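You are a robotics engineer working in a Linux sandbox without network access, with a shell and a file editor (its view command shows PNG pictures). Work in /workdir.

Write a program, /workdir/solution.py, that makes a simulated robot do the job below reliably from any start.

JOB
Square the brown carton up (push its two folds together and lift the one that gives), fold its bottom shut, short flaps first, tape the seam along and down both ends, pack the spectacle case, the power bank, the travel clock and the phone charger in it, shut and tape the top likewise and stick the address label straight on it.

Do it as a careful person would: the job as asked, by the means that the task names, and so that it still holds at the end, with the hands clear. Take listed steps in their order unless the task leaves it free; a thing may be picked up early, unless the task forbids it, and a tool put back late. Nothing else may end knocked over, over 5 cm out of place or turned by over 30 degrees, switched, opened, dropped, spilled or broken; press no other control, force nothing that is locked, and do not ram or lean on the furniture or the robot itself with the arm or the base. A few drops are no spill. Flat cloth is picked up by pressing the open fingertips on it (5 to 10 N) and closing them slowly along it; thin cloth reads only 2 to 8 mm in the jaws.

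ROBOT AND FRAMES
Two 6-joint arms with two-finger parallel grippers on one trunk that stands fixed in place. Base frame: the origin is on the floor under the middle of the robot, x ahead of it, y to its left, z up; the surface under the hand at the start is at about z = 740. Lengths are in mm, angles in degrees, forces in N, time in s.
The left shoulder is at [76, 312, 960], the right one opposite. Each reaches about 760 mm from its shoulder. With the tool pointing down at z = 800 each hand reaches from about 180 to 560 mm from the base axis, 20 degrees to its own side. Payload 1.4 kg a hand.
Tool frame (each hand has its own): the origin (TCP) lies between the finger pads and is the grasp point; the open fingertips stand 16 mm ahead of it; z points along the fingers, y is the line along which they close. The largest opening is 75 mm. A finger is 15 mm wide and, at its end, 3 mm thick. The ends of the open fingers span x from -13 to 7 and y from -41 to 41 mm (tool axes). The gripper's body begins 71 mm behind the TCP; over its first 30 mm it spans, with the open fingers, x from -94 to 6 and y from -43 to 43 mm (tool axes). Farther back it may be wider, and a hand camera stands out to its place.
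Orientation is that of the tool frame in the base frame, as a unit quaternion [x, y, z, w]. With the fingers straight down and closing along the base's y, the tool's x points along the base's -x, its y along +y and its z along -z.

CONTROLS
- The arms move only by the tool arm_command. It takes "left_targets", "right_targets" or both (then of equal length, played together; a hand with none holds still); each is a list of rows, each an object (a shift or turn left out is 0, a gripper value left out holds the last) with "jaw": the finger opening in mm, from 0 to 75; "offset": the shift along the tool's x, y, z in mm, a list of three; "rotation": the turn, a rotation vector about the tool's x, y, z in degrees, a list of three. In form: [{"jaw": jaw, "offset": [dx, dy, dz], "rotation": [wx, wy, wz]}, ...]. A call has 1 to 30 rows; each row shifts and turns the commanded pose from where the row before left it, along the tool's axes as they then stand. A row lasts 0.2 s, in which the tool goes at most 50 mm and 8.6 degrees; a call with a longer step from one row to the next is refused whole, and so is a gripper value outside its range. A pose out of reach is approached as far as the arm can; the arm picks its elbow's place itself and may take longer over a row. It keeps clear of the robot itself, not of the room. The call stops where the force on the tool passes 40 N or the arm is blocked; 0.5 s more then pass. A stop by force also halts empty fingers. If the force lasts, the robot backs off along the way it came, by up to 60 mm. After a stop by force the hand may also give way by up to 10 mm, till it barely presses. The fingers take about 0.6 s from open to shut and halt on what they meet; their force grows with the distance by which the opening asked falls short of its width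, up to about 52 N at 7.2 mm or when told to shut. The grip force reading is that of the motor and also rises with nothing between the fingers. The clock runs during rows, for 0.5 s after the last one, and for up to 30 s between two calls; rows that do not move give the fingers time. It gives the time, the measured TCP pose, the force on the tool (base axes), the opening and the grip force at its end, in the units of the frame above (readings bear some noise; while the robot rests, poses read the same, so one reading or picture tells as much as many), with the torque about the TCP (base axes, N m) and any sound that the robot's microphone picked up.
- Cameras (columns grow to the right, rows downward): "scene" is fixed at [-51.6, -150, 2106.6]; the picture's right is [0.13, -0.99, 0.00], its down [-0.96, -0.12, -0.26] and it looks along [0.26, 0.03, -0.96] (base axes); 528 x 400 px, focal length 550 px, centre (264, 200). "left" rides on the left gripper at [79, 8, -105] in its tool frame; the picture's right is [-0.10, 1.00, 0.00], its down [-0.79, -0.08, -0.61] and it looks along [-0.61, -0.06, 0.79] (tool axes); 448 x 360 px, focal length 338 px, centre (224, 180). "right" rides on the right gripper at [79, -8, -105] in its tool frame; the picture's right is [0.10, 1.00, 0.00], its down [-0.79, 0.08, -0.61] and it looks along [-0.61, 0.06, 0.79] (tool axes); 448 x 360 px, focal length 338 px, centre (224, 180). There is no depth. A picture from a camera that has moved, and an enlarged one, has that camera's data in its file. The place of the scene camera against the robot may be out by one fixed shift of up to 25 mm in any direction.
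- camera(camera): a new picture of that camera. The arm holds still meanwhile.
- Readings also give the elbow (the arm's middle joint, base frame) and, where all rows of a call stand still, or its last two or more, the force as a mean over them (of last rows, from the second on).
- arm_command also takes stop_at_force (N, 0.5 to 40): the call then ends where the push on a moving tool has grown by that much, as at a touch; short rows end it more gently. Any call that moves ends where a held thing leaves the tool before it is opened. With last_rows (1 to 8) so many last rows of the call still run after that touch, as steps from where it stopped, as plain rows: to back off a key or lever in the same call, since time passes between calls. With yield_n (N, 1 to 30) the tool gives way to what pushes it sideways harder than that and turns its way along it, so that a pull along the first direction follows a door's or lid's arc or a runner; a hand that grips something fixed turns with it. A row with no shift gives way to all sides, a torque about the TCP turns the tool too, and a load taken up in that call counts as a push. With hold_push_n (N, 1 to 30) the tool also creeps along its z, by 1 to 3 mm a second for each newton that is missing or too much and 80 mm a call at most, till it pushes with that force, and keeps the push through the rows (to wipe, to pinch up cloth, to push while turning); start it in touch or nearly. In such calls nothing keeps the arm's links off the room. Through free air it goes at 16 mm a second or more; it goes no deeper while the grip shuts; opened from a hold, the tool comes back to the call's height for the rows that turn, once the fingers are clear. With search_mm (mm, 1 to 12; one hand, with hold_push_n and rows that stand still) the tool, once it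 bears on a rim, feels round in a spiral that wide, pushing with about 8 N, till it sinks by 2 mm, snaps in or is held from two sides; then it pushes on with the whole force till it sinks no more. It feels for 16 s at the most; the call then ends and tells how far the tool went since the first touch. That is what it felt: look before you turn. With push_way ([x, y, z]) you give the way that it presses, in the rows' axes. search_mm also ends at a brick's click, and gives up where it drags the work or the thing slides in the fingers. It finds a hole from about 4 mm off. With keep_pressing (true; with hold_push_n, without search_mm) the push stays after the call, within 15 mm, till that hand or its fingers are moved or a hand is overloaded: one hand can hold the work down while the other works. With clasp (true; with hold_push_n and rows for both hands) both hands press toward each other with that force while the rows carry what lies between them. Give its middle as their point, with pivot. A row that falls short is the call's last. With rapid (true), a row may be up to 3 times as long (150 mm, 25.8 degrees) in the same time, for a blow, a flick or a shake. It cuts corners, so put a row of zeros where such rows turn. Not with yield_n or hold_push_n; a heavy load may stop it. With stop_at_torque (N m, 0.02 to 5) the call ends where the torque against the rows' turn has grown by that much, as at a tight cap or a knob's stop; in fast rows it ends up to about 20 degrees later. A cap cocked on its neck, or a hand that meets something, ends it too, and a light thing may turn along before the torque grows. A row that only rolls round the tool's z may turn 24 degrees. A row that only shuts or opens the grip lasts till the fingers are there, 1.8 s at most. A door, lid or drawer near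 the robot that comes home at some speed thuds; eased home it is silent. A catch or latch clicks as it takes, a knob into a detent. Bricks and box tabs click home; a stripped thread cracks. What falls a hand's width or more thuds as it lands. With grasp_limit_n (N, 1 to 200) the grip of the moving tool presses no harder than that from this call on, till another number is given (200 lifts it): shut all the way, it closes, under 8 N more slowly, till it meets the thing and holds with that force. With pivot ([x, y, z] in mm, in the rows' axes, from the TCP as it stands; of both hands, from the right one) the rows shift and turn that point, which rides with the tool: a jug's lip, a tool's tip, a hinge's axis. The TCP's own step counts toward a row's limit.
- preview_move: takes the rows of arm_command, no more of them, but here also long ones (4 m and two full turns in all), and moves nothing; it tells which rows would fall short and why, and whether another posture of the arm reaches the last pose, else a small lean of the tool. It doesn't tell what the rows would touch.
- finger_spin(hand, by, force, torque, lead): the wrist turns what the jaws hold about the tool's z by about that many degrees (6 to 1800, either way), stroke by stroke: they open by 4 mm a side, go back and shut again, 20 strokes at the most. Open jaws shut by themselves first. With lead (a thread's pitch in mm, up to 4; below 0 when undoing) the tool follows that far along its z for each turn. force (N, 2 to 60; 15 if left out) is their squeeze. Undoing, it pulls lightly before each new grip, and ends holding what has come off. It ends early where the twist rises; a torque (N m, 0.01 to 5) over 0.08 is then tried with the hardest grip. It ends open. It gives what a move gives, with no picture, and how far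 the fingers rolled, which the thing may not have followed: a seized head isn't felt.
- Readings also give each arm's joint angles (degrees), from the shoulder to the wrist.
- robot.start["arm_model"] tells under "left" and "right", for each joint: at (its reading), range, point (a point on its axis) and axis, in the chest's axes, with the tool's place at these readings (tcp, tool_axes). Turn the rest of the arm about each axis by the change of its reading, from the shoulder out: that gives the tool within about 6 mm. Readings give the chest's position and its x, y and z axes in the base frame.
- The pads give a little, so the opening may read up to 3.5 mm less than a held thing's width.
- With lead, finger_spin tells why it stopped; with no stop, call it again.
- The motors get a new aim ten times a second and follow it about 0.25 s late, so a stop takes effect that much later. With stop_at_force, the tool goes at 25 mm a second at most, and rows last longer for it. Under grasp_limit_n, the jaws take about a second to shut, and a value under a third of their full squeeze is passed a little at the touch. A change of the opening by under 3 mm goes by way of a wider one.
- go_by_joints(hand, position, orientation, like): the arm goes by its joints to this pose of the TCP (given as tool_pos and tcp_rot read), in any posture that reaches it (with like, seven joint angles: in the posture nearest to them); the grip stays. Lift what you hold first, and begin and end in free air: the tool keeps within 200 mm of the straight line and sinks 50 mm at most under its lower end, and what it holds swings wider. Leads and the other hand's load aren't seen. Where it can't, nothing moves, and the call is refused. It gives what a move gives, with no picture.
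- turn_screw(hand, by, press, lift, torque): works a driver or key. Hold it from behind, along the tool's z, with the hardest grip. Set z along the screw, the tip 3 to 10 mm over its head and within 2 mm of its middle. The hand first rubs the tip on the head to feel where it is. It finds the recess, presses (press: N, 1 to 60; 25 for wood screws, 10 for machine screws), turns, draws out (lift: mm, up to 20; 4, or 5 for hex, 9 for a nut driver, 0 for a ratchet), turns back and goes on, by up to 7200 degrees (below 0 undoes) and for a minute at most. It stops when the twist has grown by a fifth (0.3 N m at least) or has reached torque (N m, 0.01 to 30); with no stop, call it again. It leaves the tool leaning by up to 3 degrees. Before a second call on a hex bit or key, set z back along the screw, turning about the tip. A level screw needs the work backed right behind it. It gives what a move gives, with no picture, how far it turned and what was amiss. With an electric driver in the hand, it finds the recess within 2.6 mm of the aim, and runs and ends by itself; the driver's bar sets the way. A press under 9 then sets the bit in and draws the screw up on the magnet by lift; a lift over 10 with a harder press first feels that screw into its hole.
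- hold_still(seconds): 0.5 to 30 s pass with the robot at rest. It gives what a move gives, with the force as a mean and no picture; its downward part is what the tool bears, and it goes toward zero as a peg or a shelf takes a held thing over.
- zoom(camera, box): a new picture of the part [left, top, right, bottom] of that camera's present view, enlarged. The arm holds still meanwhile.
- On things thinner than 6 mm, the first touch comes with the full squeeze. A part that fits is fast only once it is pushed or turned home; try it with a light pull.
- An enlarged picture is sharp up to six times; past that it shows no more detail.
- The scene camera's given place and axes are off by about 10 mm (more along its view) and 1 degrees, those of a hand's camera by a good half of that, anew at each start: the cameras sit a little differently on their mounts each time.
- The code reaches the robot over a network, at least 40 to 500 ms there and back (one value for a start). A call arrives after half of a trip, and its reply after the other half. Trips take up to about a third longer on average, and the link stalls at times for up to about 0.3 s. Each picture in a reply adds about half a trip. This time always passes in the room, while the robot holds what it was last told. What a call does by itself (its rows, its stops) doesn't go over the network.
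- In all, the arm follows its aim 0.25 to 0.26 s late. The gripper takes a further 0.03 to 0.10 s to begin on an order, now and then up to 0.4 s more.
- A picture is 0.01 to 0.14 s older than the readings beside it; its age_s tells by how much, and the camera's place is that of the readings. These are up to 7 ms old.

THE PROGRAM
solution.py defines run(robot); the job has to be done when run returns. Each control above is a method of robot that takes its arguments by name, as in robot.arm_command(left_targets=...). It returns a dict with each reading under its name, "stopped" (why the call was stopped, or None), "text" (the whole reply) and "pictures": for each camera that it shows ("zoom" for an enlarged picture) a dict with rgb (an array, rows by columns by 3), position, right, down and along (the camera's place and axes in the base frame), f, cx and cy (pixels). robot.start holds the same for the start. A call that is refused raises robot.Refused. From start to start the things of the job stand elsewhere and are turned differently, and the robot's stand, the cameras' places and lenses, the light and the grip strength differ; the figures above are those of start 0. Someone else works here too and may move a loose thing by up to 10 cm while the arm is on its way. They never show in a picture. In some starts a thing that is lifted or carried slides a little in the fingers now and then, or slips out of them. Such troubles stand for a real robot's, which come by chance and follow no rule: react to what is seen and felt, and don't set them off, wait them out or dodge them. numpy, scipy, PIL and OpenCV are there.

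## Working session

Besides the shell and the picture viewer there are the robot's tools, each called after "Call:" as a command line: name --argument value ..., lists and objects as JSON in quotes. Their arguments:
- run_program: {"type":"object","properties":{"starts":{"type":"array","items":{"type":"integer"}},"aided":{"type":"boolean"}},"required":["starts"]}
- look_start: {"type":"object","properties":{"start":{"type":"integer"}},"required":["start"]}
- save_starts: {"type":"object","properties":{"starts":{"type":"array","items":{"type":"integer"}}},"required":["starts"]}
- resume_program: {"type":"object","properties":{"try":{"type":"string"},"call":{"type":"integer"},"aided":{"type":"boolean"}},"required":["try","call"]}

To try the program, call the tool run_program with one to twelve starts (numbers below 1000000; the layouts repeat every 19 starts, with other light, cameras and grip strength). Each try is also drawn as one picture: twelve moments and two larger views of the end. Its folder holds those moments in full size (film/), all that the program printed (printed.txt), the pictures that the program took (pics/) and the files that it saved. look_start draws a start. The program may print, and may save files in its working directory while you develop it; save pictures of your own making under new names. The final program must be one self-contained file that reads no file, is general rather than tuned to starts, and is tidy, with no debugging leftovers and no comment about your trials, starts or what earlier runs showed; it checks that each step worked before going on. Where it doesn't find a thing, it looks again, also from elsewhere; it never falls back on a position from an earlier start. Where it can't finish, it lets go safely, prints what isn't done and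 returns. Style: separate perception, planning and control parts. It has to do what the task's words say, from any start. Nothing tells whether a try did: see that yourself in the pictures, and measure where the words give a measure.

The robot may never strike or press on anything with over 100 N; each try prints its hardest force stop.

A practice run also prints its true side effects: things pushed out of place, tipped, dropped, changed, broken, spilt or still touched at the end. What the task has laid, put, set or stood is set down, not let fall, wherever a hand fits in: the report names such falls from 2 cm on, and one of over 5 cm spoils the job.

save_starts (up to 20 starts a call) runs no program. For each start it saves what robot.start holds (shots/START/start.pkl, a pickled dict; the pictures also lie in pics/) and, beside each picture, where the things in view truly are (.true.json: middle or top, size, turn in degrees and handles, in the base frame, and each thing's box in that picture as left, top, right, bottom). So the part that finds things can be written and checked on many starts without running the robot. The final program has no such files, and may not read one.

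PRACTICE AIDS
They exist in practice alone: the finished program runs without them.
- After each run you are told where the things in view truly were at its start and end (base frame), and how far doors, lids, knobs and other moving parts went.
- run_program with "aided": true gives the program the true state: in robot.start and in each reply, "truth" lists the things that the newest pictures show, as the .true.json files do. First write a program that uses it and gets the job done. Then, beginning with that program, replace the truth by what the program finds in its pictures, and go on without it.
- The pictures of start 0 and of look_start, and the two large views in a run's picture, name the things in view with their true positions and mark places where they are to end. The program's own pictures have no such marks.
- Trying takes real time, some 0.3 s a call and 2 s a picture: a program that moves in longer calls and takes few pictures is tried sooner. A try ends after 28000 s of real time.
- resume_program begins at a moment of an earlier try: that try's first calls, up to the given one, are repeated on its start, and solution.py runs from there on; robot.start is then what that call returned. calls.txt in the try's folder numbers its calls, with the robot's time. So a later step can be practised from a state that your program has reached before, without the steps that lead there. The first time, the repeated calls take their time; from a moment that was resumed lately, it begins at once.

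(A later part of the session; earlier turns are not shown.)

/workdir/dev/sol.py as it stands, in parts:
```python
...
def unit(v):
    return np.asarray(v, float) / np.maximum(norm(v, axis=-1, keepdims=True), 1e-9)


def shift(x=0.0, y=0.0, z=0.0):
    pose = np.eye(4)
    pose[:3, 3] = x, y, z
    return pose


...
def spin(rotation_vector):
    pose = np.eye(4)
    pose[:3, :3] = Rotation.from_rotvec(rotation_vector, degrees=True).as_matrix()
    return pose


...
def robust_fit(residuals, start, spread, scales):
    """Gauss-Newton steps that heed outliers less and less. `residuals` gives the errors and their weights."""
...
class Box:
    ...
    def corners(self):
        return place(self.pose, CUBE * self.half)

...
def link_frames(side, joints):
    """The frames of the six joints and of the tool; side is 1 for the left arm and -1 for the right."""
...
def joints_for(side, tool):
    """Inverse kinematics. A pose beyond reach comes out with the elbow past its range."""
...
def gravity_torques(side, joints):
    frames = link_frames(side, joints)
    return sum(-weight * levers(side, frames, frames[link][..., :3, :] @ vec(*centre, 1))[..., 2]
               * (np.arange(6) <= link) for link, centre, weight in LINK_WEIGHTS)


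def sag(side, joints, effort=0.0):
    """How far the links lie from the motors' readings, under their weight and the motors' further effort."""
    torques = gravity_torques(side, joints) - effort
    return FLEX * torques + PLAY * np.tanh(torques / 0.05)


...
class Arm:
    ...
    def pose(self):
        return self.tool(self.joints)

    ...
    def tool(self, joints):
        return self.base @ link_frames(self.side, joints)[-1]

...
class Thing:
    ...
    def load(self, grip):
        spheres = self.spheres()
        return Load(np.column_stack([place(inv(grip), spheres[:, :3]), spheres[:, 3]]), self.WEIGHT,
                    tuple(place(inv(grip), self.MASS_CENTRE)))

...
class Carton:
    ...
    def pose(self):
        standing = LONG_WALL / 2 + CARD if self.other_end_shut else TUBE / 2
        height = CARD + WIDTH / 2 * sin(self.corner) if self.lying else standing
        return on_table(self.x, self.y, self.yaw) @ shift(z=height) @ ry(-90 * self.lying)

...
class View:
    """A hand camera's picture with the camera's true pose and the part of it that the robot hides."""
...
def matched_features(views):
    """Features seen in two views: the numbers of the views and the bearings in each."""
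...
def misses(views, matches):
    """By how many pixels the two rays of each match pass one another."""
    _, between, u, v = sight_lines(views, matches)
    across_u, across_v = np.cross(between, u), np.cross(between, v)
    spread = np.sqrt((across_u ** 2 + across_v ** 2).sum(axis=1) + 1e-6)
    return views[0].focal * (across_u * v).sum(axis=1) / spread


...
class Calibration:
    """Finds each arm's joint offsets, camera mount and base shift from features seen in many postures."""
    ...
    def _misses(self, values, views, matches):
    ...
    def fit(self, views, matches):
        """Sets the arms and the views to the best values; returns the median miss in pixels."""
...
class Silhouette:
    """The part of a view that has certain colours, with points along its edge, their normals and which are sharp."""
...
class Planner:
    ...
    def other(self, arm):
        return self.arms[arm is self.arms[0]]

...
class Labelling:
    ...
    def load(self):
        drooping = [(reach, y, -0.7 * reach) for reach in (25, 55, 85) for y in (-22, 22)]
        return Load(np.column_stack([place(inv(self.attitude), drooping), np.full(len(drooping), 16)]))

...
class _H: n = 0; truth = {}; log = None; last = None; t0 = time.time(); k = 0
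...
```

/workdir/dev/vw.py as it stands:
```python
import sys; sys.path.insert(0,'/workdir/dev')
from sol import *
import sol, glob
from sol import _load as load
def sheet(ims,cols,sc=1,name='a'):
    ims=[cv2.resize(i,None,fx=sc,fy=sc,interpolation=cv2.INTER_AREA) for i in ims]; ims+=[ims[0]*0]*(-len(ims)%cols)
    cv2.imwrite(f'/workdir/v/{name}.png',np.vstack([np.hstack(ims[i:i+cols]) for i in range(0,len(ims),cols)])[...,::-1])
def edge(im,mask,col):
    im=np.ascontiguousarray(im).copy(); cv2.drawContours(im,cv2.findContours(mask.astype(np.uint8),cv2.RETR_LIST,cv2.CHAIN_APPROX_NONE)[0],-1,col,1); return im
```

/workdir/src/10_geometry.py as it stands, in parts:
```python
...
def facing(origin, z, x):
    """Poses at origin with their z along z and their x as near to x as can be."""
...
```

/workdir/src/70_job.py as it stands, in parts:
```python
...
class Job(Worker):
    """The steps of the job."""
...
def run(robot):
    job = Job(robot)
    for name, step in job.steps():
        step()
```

```bash
cd /workdir; cat src/40_views.py
```

```text
# ======================================================================================================
# PERCEPTION
# ======================================================================================================

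FINGER_OUTLINE = ((7, 16), (-3, 16), (-15, 0), (-45, -30), (-94, -45), (-94, -60), (7, -60))


def grown(mask, pixels):
    disc = cv2.getStructuringElement(cv2.MORPH_ELLIPSE, (2 * pixels + 1,) * 2)
    return cv2.dilate(mask.astype(np.uint8), disc) > 0


class View:
    """A hand camera's picture with the camera's true pose and the part of it that the robot hides."""

    def __init__(self, picture, arm, other):
        self.rgb = np.array(picture['rgb'], np.uint8)
        self.focal, self.centre = picture['f'], vec(picture['cx'], picture['cy']) - 0.5
        self.arm, self.mount = arm, arm.mount_in(picture)
        self.joints_less_offsets = arm.joints - arm.offsets
        self.pose = self._kinds = None
        self.locate()
        self.hidden = self._robot_mask(arm, other)

    def locate(self):
        """Works out the camera's pose by the arm's present calibration."""
        self.pose = self.arm.tool(self.joints_less_offsets + self.arm.offsets) @ self.mount @ self.arm.mount_error

    def local(self, points):
        return (points - self.pose[:3, 3]) @ self.pose[:3, :3]

    def pixels(self, points):
        local = self.local(points)
        return self.centre + self.focal * local[..., :2] / np.maximum(local[..., 2:], 15)

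    def bearings(self, pixels):
        flat = (np.asarray(pixels, float) - self.centre) / self.focal
        return unit(np.concatenate([flat, np.ones_like(flat[..., :1])], axis=-1))

    def at_height(self, pixels, z):
        rays = self.bearings(pixels) @ self.pose[:3, :3].T
        return self.pose[:3, 3] + rays * (z - self.pose[2, 3]) / np.minimum(rays[..., 2:], -0.05)

    def shows(self, points):
        """Which points lie in the part of the picture that the robot leaves free."""
        free = sampled((~self.hidden).astype(np.uint8), self.pixels(points).reshape(1, -1, 2))
        return (free.reshape(points.shape[:-1]) > 0) & (self.local(points)[..., 2] > 50)

    def coloured(self, colours):
        """The mask of the pixels that have one of the named colours."""
        if self._kinds is None:
            tint = tints(cv2.GaussianBlur(self.rgb.astype(np.float32), (0, 0), 0.9)) - self.arm.table_tint
            nearest = np.argmin([(tint[..., 0] - a) ** 2 + (tint[..., 1] - b) ** 2 for a, b in COLOURS.values()], axis=0)
            warmer_than_table = tint[..., 0] - tint[..., 1] > 0.08 - 0.12 * np.minimum(tint[..., 2], 0)
            nearest = np.where(nearest < 2, warmer_than_table, nearest)     # shadows warm the table's colour too
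            neutral = np.abs(tint[..., :2] - COLOURS['white']).max(axis=-1) < 0.17
            self._kinds = np.where(neutral & (tint[..., 2] < -0.62), len(COLOURS), nearest).astype(np.uint8)
        return np.isin([*COLOURS, 'black'], colours)[self._kinds]

    def covered(self, solids):
        """The mask of the pixels on which convex solids, each given by its corners, are seen."""
        mask = np.zeros(self.rgb.shape[:2], np.uint8)
        for corners in solids:
            if self.local(corners)[:, 2].max() > 15:
                cv2.fillConvexPoly(mask, cv2.convexHull(np.round(self.pixels(corners)).astype(np.int32)), 1)
        return mask > 0

    def _robot_mask(self, arm, other):
        solids = [place(arm.pose, [(x, sign * (arm.width / 2 + out * (8 - 0.3 * z)), z)
                                   for x, z in FINGER_OUTLINE for out in (0, 1)]) for sign in (-1, 1)]
        solids.append(Box(arm.pose @ shift(-44, 0, -69), vec(50, 48, 11)).corners())
        ball = unit(np.vstack([CUBE, np.eye(3), -np.eye(3)]))
        solids += [centre + 1.25 * radius * ball for centre, radius in zip(*other.spheres(other.joints))]
        pixels = np.indices(self.rgb.shape[1::-1]).T[2::4, 2::4]
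        on_deck = DECK.distance(self.at_height(pixels, DECK.pose[2, 3] + DECK.half[2])) < 1
        return grown(self.covered(solids) | on_deck.repeat(4, axis=0).repeat(4, axis=1), 5)


def matched_features(views):
    """Features seen in two views: the numbers of the views and the bearings in each."""
    sift = cv2.SIFT_create(700, contrastThreshold=0.015, enable_precise_upscale=True)
    found = {}
    for number, view in enumerate(views):
        free = (~grown(view.hidden, 18)).astype(np.uint8)
        keys, codes = sift.detectAndCompute(cv2.cvtColor(view.rgb, cv2.COLOR_RGB2GRAY), free)
        if len(keys) >= 15:
            found[number] = view.bearings([key.pt for key in keys]), np.sqrt(codes / codes.sum(1, keepdims=True))
    matches = [np.zeros((0, 8))]
    for i, j in combinations(found, 2):
        unlike = 1 - found[i][1] @ found[j][1].T
        best_two = np.partition(unlike, 1, axis=1)
        distinct = best_two[:, 0] < 0.56 * best_two[:, 1]
        a, b = found[i][0][distinct], found[j][0][unlike.argmin(axis=1)[distinct]]
        if len(np.unique(b, axis=0)) < 15:
            continue
        _, fitting = cv2.findEssentialMat(a[:, :2] / a[:, 2:], b[:, :2] / b[:, 2:], np.eye(3), cv2.RANSAC,
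                                          0.995, 1.2 / views[i].focal, 200)
        if fitting is not None and fitting.sum() >= 15:
            matches.append(np.column_stack([np.full((len(a), 2), (i, j)), a, b])[fitting[:, 0] > 0])
    matches = np.vstack(matches)
    return matches[:, 0].astype(int), matches[:, 1].astype(int), matches[:, 2:5], matches[:, 5:]


def sight_lines(views, matches):
    """For each match: the first camera's place, the way to the second, and the two rays."""
    i, j, a, b = matches
    poses = np.array([view.pose for view in views])
    return (poses[i, :3, 3], poses[j, :3, 3] - poses[i, :3, 3],
            np.einsum('nij,nj->ni', poses[i, :3, :3], a), np.einsum('nij,nj->ni', poses[j, :3, :3], b))


def misses(views, matches):
    """By how many pixels the two rays of each match pass one another."""
    _, between, u, v = sight_lines(views, matches)
    across_u, across_v = np.cross(between, u), np.cross(between, v)
    spread = np.sqrt((across_u ** 2 + across_v ** 2).sum(axis=1) + 1e-6)
    return views[0].focal * (across_u * v).sum(axis=1) / spread


def feature_points(views, matches, tolerance):
    """The places of the features whose rays meet within so many pixels and at a useful angle."""
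    origin, between, u, v = sight_lines(views, matches)
    across = np.cross(u, v)
    size = (across ** 2).sum(axis=1) + 1e-9
    reach = (np.cross(between, v) * across).sum(axis=1) / size
    good = (size > 0.06) & (reach > 100) & (reach < 1000) & (np.abs(misses(views, matches)) < tolerance)
    return (origin + u * reach[:, None])[good]


class Calibration:
    """Finds each arm's joint offsets, camera mount and base shift from features seen in many postures."""

    SPREAD = vec(0.4, 0.5, 0.5, 2, 2, 2, 4, 4, 7, 0.5, 0.5, 0.5, 3, 3, 3)

    def __init__(self, arms):
        self.arms = arms
        # The readings are taken as about right with the tool straight down in the middle of its range.
        self.middles = [joints_for(arm.side, shift(400, 200 * arm.side, 800) @ DOWN) for arm in arms]
        self.sags = [sag(arm.side, middle) for arm, middle in zip(arms, self.middles)]

    def _misses(self, values, views, matches):
        for arm, own, middle, sagged in zip(self.arms, values.reshape(len(self.arms), -1), self.middles, self.sags):
            arm.offsets, arm.mount_error = own[:6], shift(*own[6:9]) @ spin(own[9:12])
            read, true = link_frames(arm.side, [middle, middle + own[:6] + sagged])[-1][:, :3, 3]
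            arm.base = shift(*(own[12:] + read - true))
        for view in views:
            view.locate()
        return misses(views, matches)

    def fit(self, views, matches):
        """Sets the arms and the views to the best values; returns the median miss in pixels."""
        spread = np.tile(self.SPREAD, len(self.arms))
        best = robust_fit(lambda values: (self._misses(values, views, matches), 0.4), 0 * spread, spread,
                          (25, 10, 4, 2, 1, 0.7, 0.7, 0.7))
        dbg('values', best)
        return np.median(np.abs(self._misses(best, views, matches)))


def find_leaflet(points, tolerance, rng):
    """The printed board that stands behind the work, as a box through the feature points on it."""
    points = points[(points[:, 2] > TABLE + 20) & (points[:, 2] < TABLE + 400) & (points[:, 0] > 300)]
    if len(points) < 30:
        return None
    design = np.column_stack([np.ones(len(points)), points[:, 1:]])
    trials = [np.linalg.lstsq(design[rows], points[rows, 0], rcond=None)[0]
              for rows in rng.integers(len(points), size=(200, 3))]
    on = max((np.abs(design @ plane - points[:, 0]) < tolerance for plane in trials), key=np.sum)
    plane = np.linalg.lstsq(design[on], points[on, 0], rcond=None)[0]
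    pose = facing(points[on].mean(axis=0), vec(-1, *plane[1:]), (0, 0, 1))
    low, high = np.percentile(place(inv(pose), points[on]), (0.2, 99.8), axis=0)
    low[0] = (TABLE - pose[2, 3]) / pose[2, 0]
    return Box(pose @ shift(*(low + high)[:2] / 2), vec(*(high - low)[:2] / 2 + (15, 45), 2))
```

```bash
cd /workdir; cat > dev/g <<'EOF'
#!/bin/bash
# g RUN START [pattern] [width]: short log
grep -E "${3:-!!|^# }" /workdir/runs/$1_start$2/log.txt | sed -E 's/ (bw|rw|lbf|rbf):[0-9]+\??//g; s/\[ +/[/g; s/  +/ /g; s/np.float64//g' | grep -vE '!! heard: [a-z, ]*$|STEP|DONE|Traceback' | cut -c1-${4:-170}
EOF
chmod +x dev/g
for s in 4 16; do echo "=== $s"; dev/g 090 $s; done
```

```text
=== 4
# 39 values [-0.1 1.7 -0.5 3.2 0.4 0.3 -2.8 -8. 7. 0.6 -0.1 -0.1 1.3 -1.8 4. 0.1 4.1 0.3 -6.1 -2. -0.2 5.9 4. 7.4 0.6 -1.2 -1.1 -1.3 1.8 -4. ]
# 39 cal 3068 1.17 [574.8 -181.7 881. ] [168.2 259.3 2. ] [-9.2 -0.1 3.9] {name=carton leaflet centre=[598.0, -236.0, 883.0] size=[420.0, 145.0, 287.0] yaw=-87.0 tilt=0 f
# 77 values [-0.4 0.6 -0. 3.5 0.1 0.3 -1.8 -3.1 3.5 0.8 -0.1 -0. -0.6 0.6 2.1 -0.5 2.4 0.1 -4.8 -2.7 -0.1 -3. 0.2 3.4 0.4 0.1 0.1 0.6 -0.6 -2.1]
# 77 cal 15359 1.27 [576.3 -211.9 880.7] [166.4 217.9 2. ] [-9.3 -0.4 3.7] {name=carton leaflet centre=[598.0, -236.0, 883.0] size=[420.0, 145.0, 287.0] yaw=-87.0 tilt=0 
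# 111 values [-0.6 0. 0.4 3.4 -0.1 0.2 -1.1 -4.8 2. 0.5 -0.2 -0.1 -1.1 0.4 1.2 -0.7 1.7 0. -4.3 -2.9 -0.3 -2.3 -0. 2. 0.4 -0.1 0.2 1.1 -0.4 -1.2]
# 111 cal 33567 1.02 [579.4 -218.8 880.3] [165.5 228.2 2. ] [-9.3 -0.6 3.6] {name=carton leaflet centre=[598.0, -236.0, 883.0] size=[420.0, 145.0, 287.0] yaw=-87.0 tilt=0
=== 16
# 41 values [0.4 0.8 -0.8 2.5 1.2 2.6 1. 4.8 -2.1 -0.3 -0.2 -0.5 -2.1 -1.1 1.1 0.1 0.2 -0.3 -1.2 1.3 0. 2. -0.4 -8.1 0.2 -0.2 -0.1 2.1 1.1 -1.1]
# 41 cal 5637 0.29 [546.8 -176.9 880.8] [165.6 288.2 2. ] [-9.3 0.1 3.6] {name=carton leaflet centre=[568.0, -260.0, 883.0] size=[420.0, 145.0, 287.0] yaw=-90.0 tilt=0 fo
# 57 values [0.1 0.7 -0.8 2.5 1.1 2.1 0.5 5.4 -2.7 -0.2 -0.1 -0.3 -1.7 -1.3 1.2 -0.1 0.3 -0.3 -1.1 1.3 0.1 1.8 -0.6 -8. 0.2 -0.1 -0. 1.7 1.3 -1.2]
# 57 table [[170. -820.]] [[560. 320.]]
# 57 spot address label 0.6 225,74/-75 err -285.2,3.5/-74.7
# 57 spot tape gun 0.9 376,-591/4 err -2.0,2.1/-1.1
# 57 spot spectacle case 0.9 285,227/-95 err -3.3,-4.9/0.7
# 57 spot power bank 0.3 212,65/-86 err -4.5,14.2/3.0
# 57 spot travel clock 0.8 510,179/-36 err -1.2,-2.4/0.9
# 57 spot phone charger 0.9 391,157/34 err -9.9,-8.5/-0.0
# 72 spot power bank 0.0 none
# 87 spot power bank 0.0 none
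# 103 spot power bank 0.6 215,45/-88 err -0.6,-6.1/0.7
# 103 station ((403.0406773976951), -122.0, 1.5)
# 105 gun shift {tilt=-0.3 x=0.2 y=-42.3 turned=19.1} 0.7 pen0.0
# 107 spot tape gun 1.0 376,-591/3 err -2.1,1.6/-1.8
# 109 grasp [-0.9 1.1 -0. ]
# 110 spot tape gun 1.0 374,-591/2 err -4.3,1.6/-2.9
# 122 carton 0.8 339,-269/-0.2 c2.0 f[0 0 0 0] err [-1. 0.5 -0.3] | carton 340,-195,742 y-90 t0
# 122 squaring {x=31.2 left_tilt=32.0 left_late_tilt=47.9 left_lean=-33.9 right_tilt=31.3 right_lean=-13.9} 63.7 l3s28:s label=-8
# 126 levels [-4.1 199.6 2.5 -3.4 -202.2 0.7]
# 133 contact [-3.5 200.1 2.5 1.3 -167.9 9.8]
134 arm l[360,-62,766] w0 r[371,-450,762] w0 carton 340,-175,742 y-89 t0 !! stopped in row 9 (left hand): the arm was blocked (hand on something outside); the commanded p
```

```bash
cd /workdir; for s in 12 0; do echo "=== $s"; dev/g 090 $s | grep -vE "values|table" | cut -c1-150; done; cat dev/st.py; ls runs/090_start16/*.pkl | head -5; dev/py <<'EOF'
(views,leaf),truth=load('/workdir/runs/090_start16/k_0057_survey.pkl')
ims=[]
for v in views[0:10:2]+[views[1]]:
    s=Silhouette(v,('white','grey'),[leaf.corners()]); ims.append(edge(edge(v.rgb,s.hidden,(0,0,255)),s.mask,(255,0,0)))
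sheet(ims,3,0.9)
EOF
```

```text
=== 12
# 39 cal 8451 0.28 [696.4 -240.6 878.8] [164. 230.4 2. ] [-9.3 0. 3.6] {name=carton leaflet centre=[718.0, -260.0, 883.0] size=[420.0, 145.0, 287.0] y
# 55 spot address label 0.7 656,68/0 err -4.1,-2.5/0.2
# 55 spot tape gun 0.8 527,-589/8 err -1.0,4.4/2.6
# 55 spot spectacle case 0.9 369,175/-76 err -0.2,2.2/-0.3
# 55 spot power bank 0.8 445,27/11 err -0.1,3.0/1.2
# 55 spot travel clock 0.8 546,220/-15 err -0.2,2.1/-0.3
# 55 spot phone charger 0.8 573,108/-51 err 1.5,-5.6/7.8
# 55 station (415, -122.0, 1.5)
# 57 shift plan power bank [0.6 0.7]
# 59 spot power bank 1.1 448,26/9 err 2.8,1.9/-0.5
# 66 grasp [1. 0.9 -0.1]
# 67 spot power bank 1.1 448,26/10 err 3.4,2.2/-0.4
# 76 gun shift {tilt=-10.7 x=-52.2 y=-46.0 turned=11.0} 3.2 pen0.0
# 78 spot tape gun 1.0 528,-589/3 err 0.4,4.5/-1.8
# 86 grasp [-2. -0.4 -0.6]
# 87 spot tape gun 0.9 489,-590/3 err -38.6,2.6/-1.9
# 92 spot tape gun 0.2 402,-580/-83 err -125.8,13.4/-88.1
# 94 spot tape gun 0.8 528,-588/3 err -0.1,4.7/-1.6
# 94 gun shift {tilt=-9.6 x=-51.1 y=-43.5 turned=13.7} 2.9 pen0.0
# 96 spot tape gun 1.0 528,-588/3 err 0.5,5.0/-2.3
# 104 grasp [-0.7 -0.1 -0.5]
# 105 spot tape gun 0.9 490,-591/3 err -37.9,2.1/-2.2
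# 110 spot tape gun 0.3 483,-592/1 err -45.3,1.2/-3.5
# 112 spot tape gun 0.9 527,-588/2 err -1.1,5.1/-2.6
# 112 gun shift {tilt=-9.4 x=-53.4 y=-46.5 turned=14.0} 3.3 pen0.0
# 114 spot tape gun 1.0 528,-588/2 err 0.5,5.3/-2.7
# 116 grasp [-0.4 -0.1 1.3]
# 117 spot tape gun 0.9 485,-588/5 err -42.7,4.9/-0.3
# 122 spot tape gun 0.2 469,-591/3 err -58.7,1.8/-2.3
# 124 spot tape gun 0.9 582,-546/-137 err 54.1,46.7/-141.7
# 124 gun shift {tilt=17.1 x=-128.2 y=-150.4 turned=7.0} 329.0 r1J3=10 r0s0:carton=-0 pen2.0
=== 0
# 40 cal 4534 0.48 [548. -203.5 881.8] [166.7 233.6 2. ] [-9.3 0.2 3.6] {name=carton leaflet centre=[569.0, -210.0, 883.0] size=[420.0, 145.0, 287.0] 
# 56 spot address label 0.6 531,93/-6 err 0.6,-1.4/0.0
# 56 spot tape gun 0.8 405,-535/11 err -2.4,2.1/-2.4
# 56 spot spectacle case 0.9 346,205/-58 err -0.5,-2.6/-0.1
# 56 spot power bank 0.9 306,63/31 err 0.2,-4.7/1.9
# 56 spot travel clock 0.8 429,77/7 err 0.9,-1.5/0.8
# 56 spot phone charger 0.9 513,232/-20 err -10.0,2.3/2.1
# 56 station ((404.8449395358762), -122.0, 1.5)
# 58 shift plan power bank [0.6 3.2 0.6 31.5]
# 60 spot power bank 1.1 309,66/30 err 3.1,-2.3/1.1
# 65 grasp [-0.2 -0.5 -0.1]
# 66 spot power bank 1.1 310,66/30 err 3.6,-1.7/1.1
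# 75 gun shift {tilt=-3.5 x=11.8 y=-6.3 turned=23.8} 0.1 pen0.0
# 77 spot tape gun 1.0 403,-536/11 err -4.3,1.3/-2.1
# 82 grasp [-0.9 -1. -2. ]
# 83 spot tape gun 1.0 386,-538/11 err -20.6,-1.1/-2.0
# 88 spot tape gun 1.0 404,-535/11 err -2.7,1.5/-2.4
# 88 gun shift {tilt=0.0 x=0.0 y=0.0 turned=20.0} 0.2 pen0.2
# 90 spot tape gun 1.1 403,-536/11 err -3.9,1.4/-2.1
# 92 grasp [-0.8 1.6 -0.7]
# 93 spot tape gun 1.1 408,-535/10 err 0.6,1.5/-3.1
# 105 carton 0.8 280,-183/5.4 c2.0 f[0 0 0 0] err [3. 4.8 -0.3] | carton 270,-113,742 y-85 t0
# 105 squaring {x=17.1 left_tilt=35.0 left_late_tilt=51.1 left_lean=9.4 right_tilt=34.9 right_lean=-8.1} 5.0 
# 108 levels [-3.8 200.3 3. 0. -201.7 3.1]
# 115 contact [-4.1 200. 3.5 2. -168.1 11. ]
# 116 0 18 [-2. 201.7 4.2 2.7 -167.7 15.3] carton 266,-90,742 y-84 t0 lw:4
# 117 10 18 [-0.3 202. 4. -0.2 -164.1 36.9] carton 266,-89,742 y-85 t0 lw:12
# 118 18 14 [0.6 201.8 4.3 -1.9 -159.4 55.1] carton 266,-89,742 y-86 t0 lw:19
# 119 28 9 [1. 201.5 4.3 -2.7 -156.9 67.6] carton 267,-89,747 y-85 t2 lw:18 rbf:-5
# 120 40 5 [8.6 185.2 13.1 -9.7 -114.5 107. ] carton 272,-101,742 y-89 t0
# 121 60 2 [2.7 199.2 3.7 -5.3 -84.2 137.3] carton 272,-101,742 y-89 t0
# 122 75 2 [2.8 198.9 4. -1.9 -50.1 149.4] carton 272,-101,742 y-89 t0
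# 123 90 2 [2.8 199.4 3.7 -2.9 -13.1 153.4] carton 272,-101,742 y-89 t0
# 127 over [-24.7 354.2 133.4 -7.6 98.6 74.6] carton 272,-101,742 y-89 t0
# 133 carton 0.4 193,-227/1.9 c86.7 f[0 0 0 0] err [-79.3 -121.7 -0.3] | carton 272,-101,742 y-89 t0
# 136 carton 0.3 198,-152/1.0 c66.3 f[0 0 0 0] err [-74.9 -20.5 -0.3] | carton 272,-101,742 y-89 t0
# 141 carton 0.3 213,-149/0.3 c65.3 f[0 0 0 0] err [-59.4 -16.9 -0.3] | carton 272,-101,742 y-89 t0
import sys; sys.path.insert(0,'/workdir/dev')
from vw import *
def state(run,k):
    job,first,n,truth=sol._load(f'/workdir/runs/{run}/state_{k}.pkl'); sol._H.truth=truth; sol._H.log=sys.stdout; return job
runs/090_start16/k_0057_spot.pkl
runs/090_start16/k_0057_survey.pkl
runs/090_start16/k_0072_spot.pkl
runs/090_start16/k_0087_spot.pkl
runs/090_start16/k_0103_spot.pkl
```

View /workdir/v/a.png

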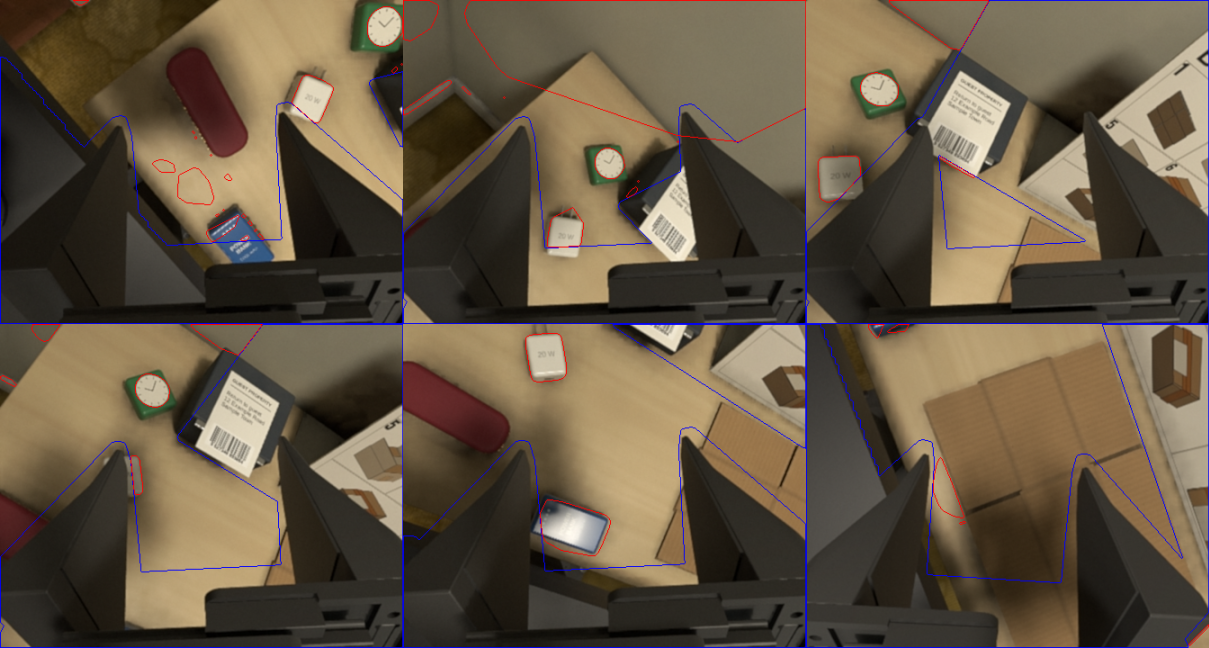

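```bash
cd /workdir; ls runs/090_start4/pics | head -8; cat runs/090_start4/pics/$(ls runs/090_start4/pics | grep -v true | grep json | sed -n 5p); echo; sed -n '/^def robust_fit/,/^$/p' src/10_geometry.py; cat >> dev/st.py <<'EOF'
def views_of(run,limit=999):
    st=int(run.split('start')[1]); fs=sorted(f for f in glob.glob(f'/workdir/runs/{run}/pics/*.json') if 'true' not in f and 'scene' not in f)
    class R: pass
    r=R(); r.start=pickle.load(open(f'/workdir/shots/{st}/start.pkl','rb')); job=Job(r); V=[]
    for f in fs[2:2+limit]:
        j=json.load(open(f)); h=job.left if 'left' in f else job.right
        p=dict(j,rgb=cv2.imread(f[:-4]+'png')[...,::-1]); h.read=joints_for(h.side,facing(p['position'],p['along'],p['right'])@inv(h.mount))
        V.append(View(p,h,job.planner.other(h))); V[-1].file=f; V[-1].age=j.get('age_s')
    return job,V
EOF
```

```text
000_left.json
000_left.png
000_right.json
000_right.png
000_scene.json
000_scene.png
005_left.json
005_left.png
{"position": [116.2, -256.4, 1131.7], "right": [0.2961, 0.5061, 0.8101], "down": [-0.088, -0.8301, 0.5507], "along": [0.9511, -0.2343, -0.2012], "f": 338.5, "cx": 224.0, "cy": 180.0, "age_s": 0.026}
def robust_fit(residuals, start, spread, scales):
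    """Gauss-Newton steps that heed outliers less and less. `residuals` gives the errors and their weights."""
    values = start
    for scale in scales:
        errors, weights = residuals(values)
        slopes = np.column_stack([residuals(values + step)[0] - errors for step in 1e-3 * np.eye(len(start))]) / 1e-3
        weights = weights / (1 + (errors / scale) ** 2 / 2) ** 2 / max(scale / 2, 1) ** 2
        values = values - np.linalg.solve(slopes.T * weights @ slopes + np.diag(spread ** -2),
                                          slopes.T @ (weights * errors) + (values - start) / spread ** 2)
    return values
```

```bash
cd /workdir; dev/py <<'EOF'
job,V=views_of('090_start4',44); sol._H.log=sys.stdout
M=matched_features(V); print(Calibration(job.hands).fit(V,M)); m=np.abs(misses(V,M)); i,j=M[:2]
side=np.array([v.arm.side for v in V])
for a,b in ((1,1),(-1,-1),(1,-1)):
    k=(side[i]*side[j]==a*b)&((side[i]==a)|(a!=b)); print(a,b,k.sum(),np.median(m[k]).round(2))
for n,v in enumerate(V):
    k=(i==n)|(j==n)
    if k.sum()>100: print(v.file[-14:-5],k.sum(),np.median(m[k]).round(2),v.joints_less_offsets.round(), gravity_torques(v.arm.side,v.joints_less_offsets)[1:5],v.age)
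EOF
```

```text
# 0 values [-0.7  0.8 -0.4  3.8  0.3  0.4 -1.8 -5.9  5.1  0.7 -0.1 -0.1 -1.5 -1.2  2.2 -0.9  2.2  0.1 -4.6 -2.7 -0.6 -4.3 -1.5  5.2  0.3  0.1  0.2  1.5  1.2 -2.2]
1.3668965130229878
1 1 3248 1.2
-1 -1 7877 1.48
1 -1 3263 1.25
/005_left 443 1.34 [ 11. -10. 141.  -4.  44.   7.] [4.1 5.5 1.1 0.3] 0.022
006_right 943 0.75 [-48. -44. 122.  71.  36.  21.] [-0.3  5.1  0.7  0.4] 0.026
/008_left 873 0.93 [-18. -17. 117.  65.  21.  68.] [2.9 5.2 0.3 0.6] 0.044
009_right 860 0.82 [-17. -39. 160.  -3.  61. -18.] [1.1 6.  1.3 0.1] 0.028
/012_left 260 0.77 [ 19.  32.  36.  79.  55. 106.] [9.  4.8 0.8 0.3] 0.018
013_right 983 1.2 [-62. -29. 144.  59.  34. -90.] [1.2 5.  0.1 0.5] 0.035
/015_left 521 1.09 [ 74. -22. 142.  15. 124.  40.] [ 2.8  5.8  1.1 -0.2] 0.032
017_right 195 1.18 [   6.   19.   52.   74.   94. -101.] [ 7.5  5.   0.9 -0. ] 0.039
/019_left 342 0.81 [ 56. -26. 165. -20. 119. -52.] [ 1.9  5.3  1.3 -0.1] 0.035
020_right 1168 6.96 [ 75. -60. 135.  70. 161. -91.] [-1.8  5.   0.7 -0.5] 0.019
/023_left 1063 2.13 [ 105.  -54.  156.   28.  167. -101.] [-0.6  5.8  0.9 -0.4] 0.022
024_right 637 11.29 [ 16.  18. 157. -71. 111. -90.] [ 5.5  3.1  1.5 -0.1] 0.04
/028_left 379 0.9 [ -1. -65. 143.  38.  61. -86.] [-1.3  5.8  1.4  0.1] 0.016
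029_right 939 1.07 [ 24. -24. 166. -43. 106.  92.] [ 2.2  5.4  1.5 -0. ] 0.023
032_right 1201 1.08 [  2. -53. 139.  39.  72.  93.] [-0.3  6.   1.3  0.1] 0.046
036_right 407 1.39 [-47.  12. 120.  67.  14. 112.] [ 5.6  3.9 -0.4  0.6] 0.029
041_right 969 1.29 [-37.  27. 149. -80.  13. 101.] [6.2 2.6 1.1 0.1] 0.036
/047_left 995 1.06 [ -1.  14. 150. -48.  19. 109.] [5.3 3.5 1.1 0.3] 0.033
048_right 967 4.45 [ 78. -48. 115.  79. 141. 106.] [-1.2  4.7  0.8 -0.4] 0.041
/052_left 922 1.01 [ 29. -36. 148.   7.  64.  88.] [1.6 6.2 1.3 0.1] 0.04
053_right 827 1.22 [-1.  7. 76. 77. 73. 82.] [6.  5.1 0.6 0.2] 0.024
/056_left 1074 1.76 [-32. -32. 151.  54.  10.  59.] [0.7 4.9 0.1 0.6] 0.017
057_right 1088 1.78 [-47. -51. 141.  63.  25.  74.] [-0.7  5.3  0.6  0.5] 0.048
/060_left 438 1.06 [ 29. -19. 142.   2.  74. -12.] [3.3 5.9 1.3 0.1] 0.038
061_right 1202 0.93 [ -6. -42. 132.  46.  76.  -9.] [0.6 5.9 1.1 0.1] 0.045
/063_left 317 1.09 [ 42.   0.  76.  63. 100. -72.] [ 5.4  5.4  1.  -0.1] 0.016
064_right 1045 1.18 [-32.  14. 136.  -9.  27.  19.] [6.1 4.2 0.8 0.4] 0.023
/068_left 701 2.53 [  69.  -54.  141.   26.  129. -109.] [-0.3  6.   1.3 -0.2] 0.033
070_right 537 1.46 [ -4.  -8. 163. -33.  81. -65.] [3.3 4.4 1.4 0.1] 0.04
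/073_left 639 1.33 [ 76.   0. 161. -55. 148. -60.] [ 3.9  3.9  1.2 -0.1] 0.031
075_right 755 1.79 [ 47.  15. 165. -61. 157. -55.] [ 4.2  2.2  1.1 -0.3] 0.016
078_right 1188 1.27 [  37.  -68.  162.   16.  128. -100.] [-1.   6.2  1.4 -0.1] 0.016
/081_left 278 0.62 [-34. -28. 135.  62.  27. -94.] [1.5 5.1 0.2 0.5] 0.027
082_right 739 1.02 [-55.  -9. 145.  35.  30. -88.] [3.1 4.4 0.2 0.5] 0.035
085_right 1024 1.41 [ 26.  22.  60.  77. 117. -20.] [ 8.1  5.1  0.5 -0.3] 0.016
/089_left 172 0.61 [ 30.   1.  49.  80.  72. 111.] [4.2 4.1 1.2 0.1] 0.013
090_right 232 2.13 [ 29.  12. 126.  -0. 127.  48.] [ 6.6  5.1  1.  -0.3] 0.044
/094_left 232 1.75 [ 89. -54. 135.  57. 127.  63.] [-0.9  5.5  1.  -0.3] 0.014
095_right 1111 1.11 [ -4.  17. 167. -81.  60. 104.] [4.6 2.3 1.5 0.1] 0.022
```

```bash
cd /workdir; dev/py <<'EOF'
for st in (0,4,9,12,16):
    s=pickle.load(open(f'/workdir/shots/{st}/start.pkl','rb')); print(st,s['chest position'],np.array(s['chest axes']).ravel()[[1,2,5]]*57.3,[s['pictures'][h]['f'] for h in ('left','right')])
job,V=views_of('090_start4',44); sol._H.log=open('/dev/null','w')
M=matched_features(V); pickle.dump(M,open('/tmp/M4.pkl','wb'))
k=np.random.default_rng(0).random(len(M[0]))<.3; M=[x[k] for x in M]
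C=Calibration(job.hands); base=[v.joints_less_offsets.copy() for v in V]; TQ=[gravity_torques(v.arm.side,b) for v,b in zip(V,base)]
def test(name,sp,f):
    n=len(sp); spread=np.r_[np.tile(C.SPREAD,2),sp,sp]
    def res(x):
        MM=list(M); e=[x[30+n*(v.arm.side<0):][:n] for v in V]
        for v,b,t,own in zip(V,base,TQ,e): v.joints_less_offsets=b+(f(own,b,t) if f else 0)
        C._misses(x[:30],V,M)
        if name=='tilt':
            for v,own in zip(V,e): v.pose=shift(60,300*v.arm.side,900)@spin(own)@shift(-60,-300*v.arm.side,-900)@v.pose
        if name=='lens':
            e=np.array(e)
            for a in (0,1):
                p=M[2+a][:,:2]/M[2+a][:,2:]; o=e[M[a]]; p=p*(1+o[:,:1]/100+o[:,1:2]/100*(p**2).sum(1,keepdims=True))+o[:,2:4]/338; MM[2+a]=unit(np.c_[p,np.ones(len(p))])
        return misses(V,MM),0.4
    x=robust_fit(res,0*spread,spread,(25,10,4,2,1,.7,.7,.7)); np.set_printoptions(precision=2); print(name,np.median(np.abs(res(x)[0])).round(2),x[30:],x[:6],x[15:21])
test('tilt',[1,1,1],None); test('lens',[2,5,5,5],None)
test('gain',[1]*6,lambda e,b,t:e*(b-(0,0,100,0,90,0))/100); test('flex',[.2]*6,lambda e,b,t:e*t); test('play',[.3]*6,lambda e,b,t:e*np.tanh(t/.05))
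EOF
```

```text
0 [-0.1, -0.2, 960.0] [-0.  0.  0.] [338.5, 338.5]
4 [0.1, 0.1, 960.0] [-0.  0.  0.] [338.5, 338.5]
9 [0.0, -0.0, 960.2] [-0.  0.  0.] [338.5, 338.5]
12 [0.1, 0.1, 960.0] [-0.  0.  0.] [338.5, 338.5]
16 [-0.1, -0.1, 959.9] [-0.  0.  0.] [338.5, 338.5]
tilt 1.17 [-0.71  0.04  0.17  0.73 -0.04 -0.25] [-0.09  0.78 -0.28  3.7   0.33 -0.14] [-0.1   1.32  0.25 -4.3  -2.92 -1.02]
lens 1.18 [-2.05  0.55 -0.49 -4.02 -2.58  0.81 -1.25 -2.27] [-0.31  0.66 -0.35  3.76  0.28  0.86] [-0.43  1.18  0.22 -4.16 -2.9  -0.89]
gain 1.12 [-0.56 -0.9  -1.06 -1.05 -0.13 -0.42  1.41 -0.53 -0.41 -0.52  1.44 -0.46] [-0.27  0.87 -0.1   3.89  0.3  -0.02] [-0.31  1.07 -0.05 -4.   -2.09 -0.46]
flex 1.07 [ 0.   -0.03 -0.11  0.1   0.14  0.    0.   -0.04  0.    0.53 -0.41  0.  ] [-0.24  0.95  0.39  3.54  0.3   0.95] [-0.43  1.77 -0.46 -4.89 -2.7  -0.58]
play 1.2 [ 0.   -0.05 -0.08  0.22  0.06  0.    0.   -0.05  0.04 -0.08 -0.23  0.  ] [-0.25  0.76 -0.25  3.54  0.27  0.57] [-0.39  1.48  0.04 -4.34 -2.73 -0.62]
```

```bash
cd /workdir; grep -E '!!' runs/090_start4/log.txt | head -5 | cut -c1-200; head -12 runs/090_start4/calls.txt | cut -c1-100; head -12 runs/090_start12/calls.txt | cut -c1-100 | tail -6; dev/py <<'EOF'
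job,V=views_of('090_start4',44); sol._H.log=open('/dev/null','w')
M=pickle.load(open('/tmp/M4.pkl','rb'))
k=np.random.default_rng(0).random(len(M[0]))<.3; M=[x[k] for x in M]
C=Calibration(job.hands); base=[v.joints_less_offsets.copy() for v in V]
prev={}; D=[]
for v,b in zip(V,base):
    D.append(b-prev.get(v.arm.side,b)); prev[v.arm.side]=b
def test(name,sp,f):
    n=len(sp); spread=np.r_[np.tile(C.SPREAD,2),sp,sp]
    def res(x):
        for v,b,t in zip(V,base,D): v.joints_less_offsets=b+f(x[30+n*(v.arm.side<0):][:n],b,t)
        return C._misses(x[:30],V,M),0.4
    x=robust_fit(res,0*spread,spread,(25,10,4,2,1,.7,.7,.7)); np.set_printoptions(precision=2); print(name,np.median(np.abs(res(x)[0])).round(2),x[30:],x[:6],x[15:21])
test('dir',[.3]*6,lambda e,b,t:e*np.tanh(t/3))
for v,b in zip(V,base): v.joints_less_offsets=b
C.fit(V,M); P=[v.pose.copy() for v in V]
def res(x):
    for v,p,e in zip(V,P,x.reshape(-1,3)): v.pose=p@spin(e)
    return misses(V,M),0.4
x=robust_fit(res,np.zeros(3*len(V)),np.full(3*len(V),1.),(25,10,4,2,1,.7,.7)); print(np.median(np.abs(res(x)[0]))); n=norm(x.reshape(-1,3),axis=1); print(n)
o=np.argsort(-n)[:6]; print([V[k].file[-14:] for k in o]); sheet([V[k].rgb for k in o],3,0.7)
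EOF
```

```text
1 1.0 s go_by_joints
2 1.9 s go_by_joints
3 5.6 s arm_command
4 5.8 s camera
5 6.0 s camera
6 10.2 s arm_command
7 10.3 s camera
8 10.6 s camera
9 13.2 s arm_command
10 13.3 s camera
11 13.6 s camera
12 18.1 s arm_command
7 9.6 s camera
8 9.9 s camera
9 13.7 s arm_command
10 13.8 s camera
11 14.1 s camera
12 18.1 s arm_command
dir 1.13 [-0.04 -0.05  0.19 -0.15  0.07 -0.2   0.08  0.07 -0.05  0.08  0.14 -0.08] [-0.17  1.14 -0.43  3.57  0.37  1.28] [-0.46  1.54  0.31 -4.43 -2.77 -0.98]
0.26440057183111676
[0.75 0.22 0.45 0.24 0.71 0.73 0.75 0.5  0.45 5.73 2.34 7.2  0.15 0.7  0.   0.35 0.3  0.69 0.   0.73 0.37 3.27 0.77 0.39 2.5  1.23 0.54 0.26 0.71 0.51 0.92 0.59 0.61 1.01 0.   1.09 0.26 0.72 1.02
 0.58 0.49 1.32 0.47 0.12]
['024_right.json', '020_right.json', '048_right.json', '/056_left.json', '/023_left.json', '090_right.json']
```

View /workdir/v/a.png

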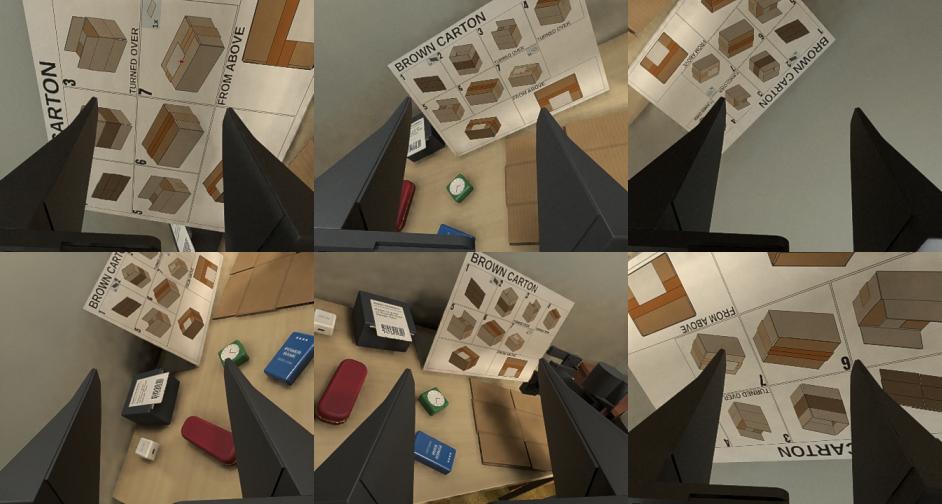

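```bash
cd /workdir; dev/py <<'EOF'
job,V=views_of('090_start4',44); sol._H.log=open('/dev/null','w'); np.set_printoptions(precision=2)
M0=pickle.load(open('/tmp/M4.pkl','rb')); side=np.array([v.arm.side for v in V])
C=Calibration(job.hands); base=[v.joints_less_offsets.copy() for v in V]; sp=np.tile(C.SPREAD,2)
r=np.random.default_rng(0).random(len(M0[0]))<.4
for name,k in (('all',r),('LL',(side[M0[0]]>0)&(side[M0[1]]>0)),('RR',r&(side[M0[0]]<0)&(side[M0[1]]<0))):
    M=[x[k] for x in M0]
    for f,sc in ((1,(25,)*3+(10,)*3+(4,)*4+(2,)*4+(1,)*8),(5,(25,)*3+(10,)*3+(4,)*4+(2,)*4+(1,)*8)):
        x=robust_fit(lambda x:(C._misses(x,V,M),.4),0*sp,f*sp,sc); print(name,f,np.percentile(np.abs(C._misses(x,V,M)),(50,90)),x[:12]*(name!='RR'),x[15:27]*(name!='LL'))
M=[x[r] for x in M0]
C.fit(V,M); P=[v.pose.copy() for v in V]
def res(x):
    for v,p,e in zip(V,P,x.reshape(-1,3)): v.pose=p@spin(e)
    return misses(V,M),0.4
x=robust_fit(res,np.zeros(3*len(V)),np.full(3*len(V),1.),(25,10,4,2,1,.7,.7)).reshape(-1,3)
for k in np.argsort(-norm(x,axis=1))[:7]:
    v=V[k]; F=link_frames(v.arm.side,base[k]); w=P[k][:3,:3]@x[k]; ax=np.array([f[:3,c] for f,c in zip(F,(2,1,1,1,2,0))])
    print(v.file[-14:-5],x[k],'cos with J1,J4,J5,J6',(ax@unit(w))[[0,3,4,5]])
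EOF
```

```text
all 1 [ 1.12 11.03] [-0.54  0.93 -0.49  3.68  0.34  1.48 -5.44 -6.18  9.26  0.87  0.08  0.17] [-0.81  0.67  0.41 -4.31 -3.18 -0.97 -5.24 -3.14  8.87  0.22  0.12  0.23]
all 5 [ 1.1  11.05] [-1.62  1.09 -0.54  3.62  0.37  0.95 -6.87 -6.53  8.47  0.83  0.29  0.35] [-2.2   0.71  0.42 -4.34 -3.19 -1.17 -5.17 -2.97  9.08  0.25  0.07  0.29]
LL 1 [0.93 4.77] [ 0.    0.04  0.34  3.55  0.03 -0.34 -1.68 -5.31 -0.72  0.44  0.02  0.11] [0. 0. 0. 0. 0. 0. 0. 0. 0. 0. 0. 0.]
LL 5 [0.93 4.75] [ 0.    0.07  0.31  3.55  0.04 -0.35 -1.84 -5.42 -0.56  0.43  0.03  0.13] [0. 0. 0. 0. 0. 0. 0. 0. 0. 0. 0. 0.]
RR 1 [ 0.97 13.59] [0. 0. 0. 0. 0. 0. 0. 0. 0. 0. 0. 0.] [ 0.    0.57  0.45 -4.33 -3.24 -1.14 -4.69 -3.2   8.92  0.2   0.04  0.14]
RR 5 [ 0.97 13.55] [0. 0. 0. 0. 0. 0. 0. 0. 0. 0. 0. 0.] [-0.    0.6   0.46 -4.34 -3.23 -1.15 -4.82 -3.19  9.01  0.2   0.05  0.16]
024_right [-0.45  4.39  5.76] cos with J1,J4,J5,J6 [-0.15  0.83 -0.02  0.22]
020_right [ 0.38 -1.16 -5.56] cos with J1,J4,J5,J6 [ 0.77  0.32 -0.   -0.62]
048_right [ 0.13  2.35 -2.21] cos with J1,J4,J5,J6 [ 0.64  0.63 -0.02 -0.98]
/056_left [ 0.13 -0.84  2.4 ] cos with J1,J4,J5,J6 [-0.42 -0.89  0.12  0.95]
/023_left [ 0.26  0.83 -2.26] cos with J1,J4,J5,J6 [ 0.45 -0.87  0.22 -0.95]
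090_right [-0.18  0.55  1.08] cos with J1,J4,J5,J6 [ 0.43 -0.82  0.56  0.43]
057_right [-0.27  0.23  1.1 ] cos with J1,J4,J5,J6 [-0.79  0.29  0.12  0.67]
```

```bash
cd /workdir; dev/py <<'EOF'
job,V=views_of('090_start4',44); sol._H.log=open('/dev/null','w'); np.set_printoptions(precision=1)
M0=pickle.load(open('/tmp/M4.pkl','rb'))
C=Calibration(job.hands); base=[v.joints_less_offsets.copy() for v in V]
r=np.random.default_rng(0).random(len(M0[0]))<.4
M=[x[r] for x in M0]
C.fit(V,M); P=[v.pose.copy() for v in V]
def pv(m,k): return np.median(np.abs(m[(M[0]==k)|(M[1]==k)])).round(2)
K=[k for k,v in enumerate(V) if any(t in v.file for t in ('024_r','020_r','048_r','056_l','023_l','068_l','057_r','006_r','008_l'))]
for name,f,sp in (('rot',lambda p,e:p@spin(e),1.),('tr',lambda p,e:shift(*e)@p,10.)):
    def res(x):
        for v,p,e in zip(V,P,x.reshape(-1,3)): v.pose=f(p,e)
        return misses(V,M),0.4
    x=robust_fit(res,np.zeros(3*len(V)),np.full(3*len(V),sp),(25,10,4,2,1,.7,.7)); m=res(x)[0]; print(name,np.median(np.abs(m)),[pv(m,k) for k in K]); x=x.reshape(-1,3)
for k in K:
    v=V[k]; a=v.arm; e=(a.tool(base[k]+a.offsets)-link_frames(a.side,base[k]-sag(a.side,base[k]))[-1])[:3,3]
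    print(v.file[-14:-5],'model tcp err',e,'corr',x[k],'sum',e+x[k],norm(e).round(1),norm(e+x[k]).round(1))
EOF
```

```text
rot 0.2636097530932638 [np.float64(0.19), np.float64(0.25), np.float64(0.31), np.float64(0.28), np.float64(0.6), np.float64(0.27), np.float64(0.28), np.float64(0.24), np.float64(0.3)]
tr 0.4950794546714979 [np.float64(0.29), np.float64(0.56), np.float64(1.94), np.float64(1.09), np.float64(2.06), np.float64(1.18), np.float64(1.08), np.float64(0.41), np.float64(0.47)]
006_right model tcp err [  4.2 -12.8  19.2] corr [ 1.7 -0.6 -0.8] sum [  5.9 -13.4  18.5] 23.5 23.6
/008_left model tcp err [15.8 -6.9  1.2] corr [ 1.9  0.1 -0.8] sum [17.8 -6.8  0.4] 17.3 19.0
020_right model tcp err [-1.7  7.1  8.6] corr [ 1.3 22.9 12. ] sum [-0.4 30.  20.6] 11.3 36.4
/023_left model tcp err [19.4 -4.5  1.5] corr [ 1.4 -1.8  4.5] sum [20.8 -6.3  6. ] 19.9 22.5
024_right model tcp err [-2.9 -1.7 12.8] corr [ -7.9  -2.1 -24.4] sum [-10.8  -3.8 -11.6] 13.2 16.3
048_right model tcp err [-7.5 11.6 13.9] corr [ 9.2 11.4  9.1] sum [ 1.7 22.9 23. ] 19.6 32.5
/056_left model tcp err [16.  -8.2  4.9] corr [-5.3 -4.8  2.5] sum [ 10.8 -13.    7.4] 18.6 18.4
057_right model tcp err [ -0.3 -10.8  19.9] corr [ 4.5 -4.4  0.5] sum [  4.2 -15.3  20.5] 22.7 25.9
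/068_left model tcp err [17.7 -2.8 -8.1] corr [-1.9 -0.3 -8.5] sum [ 15.9  -3.1 -16.6] 19.7 23.2
```

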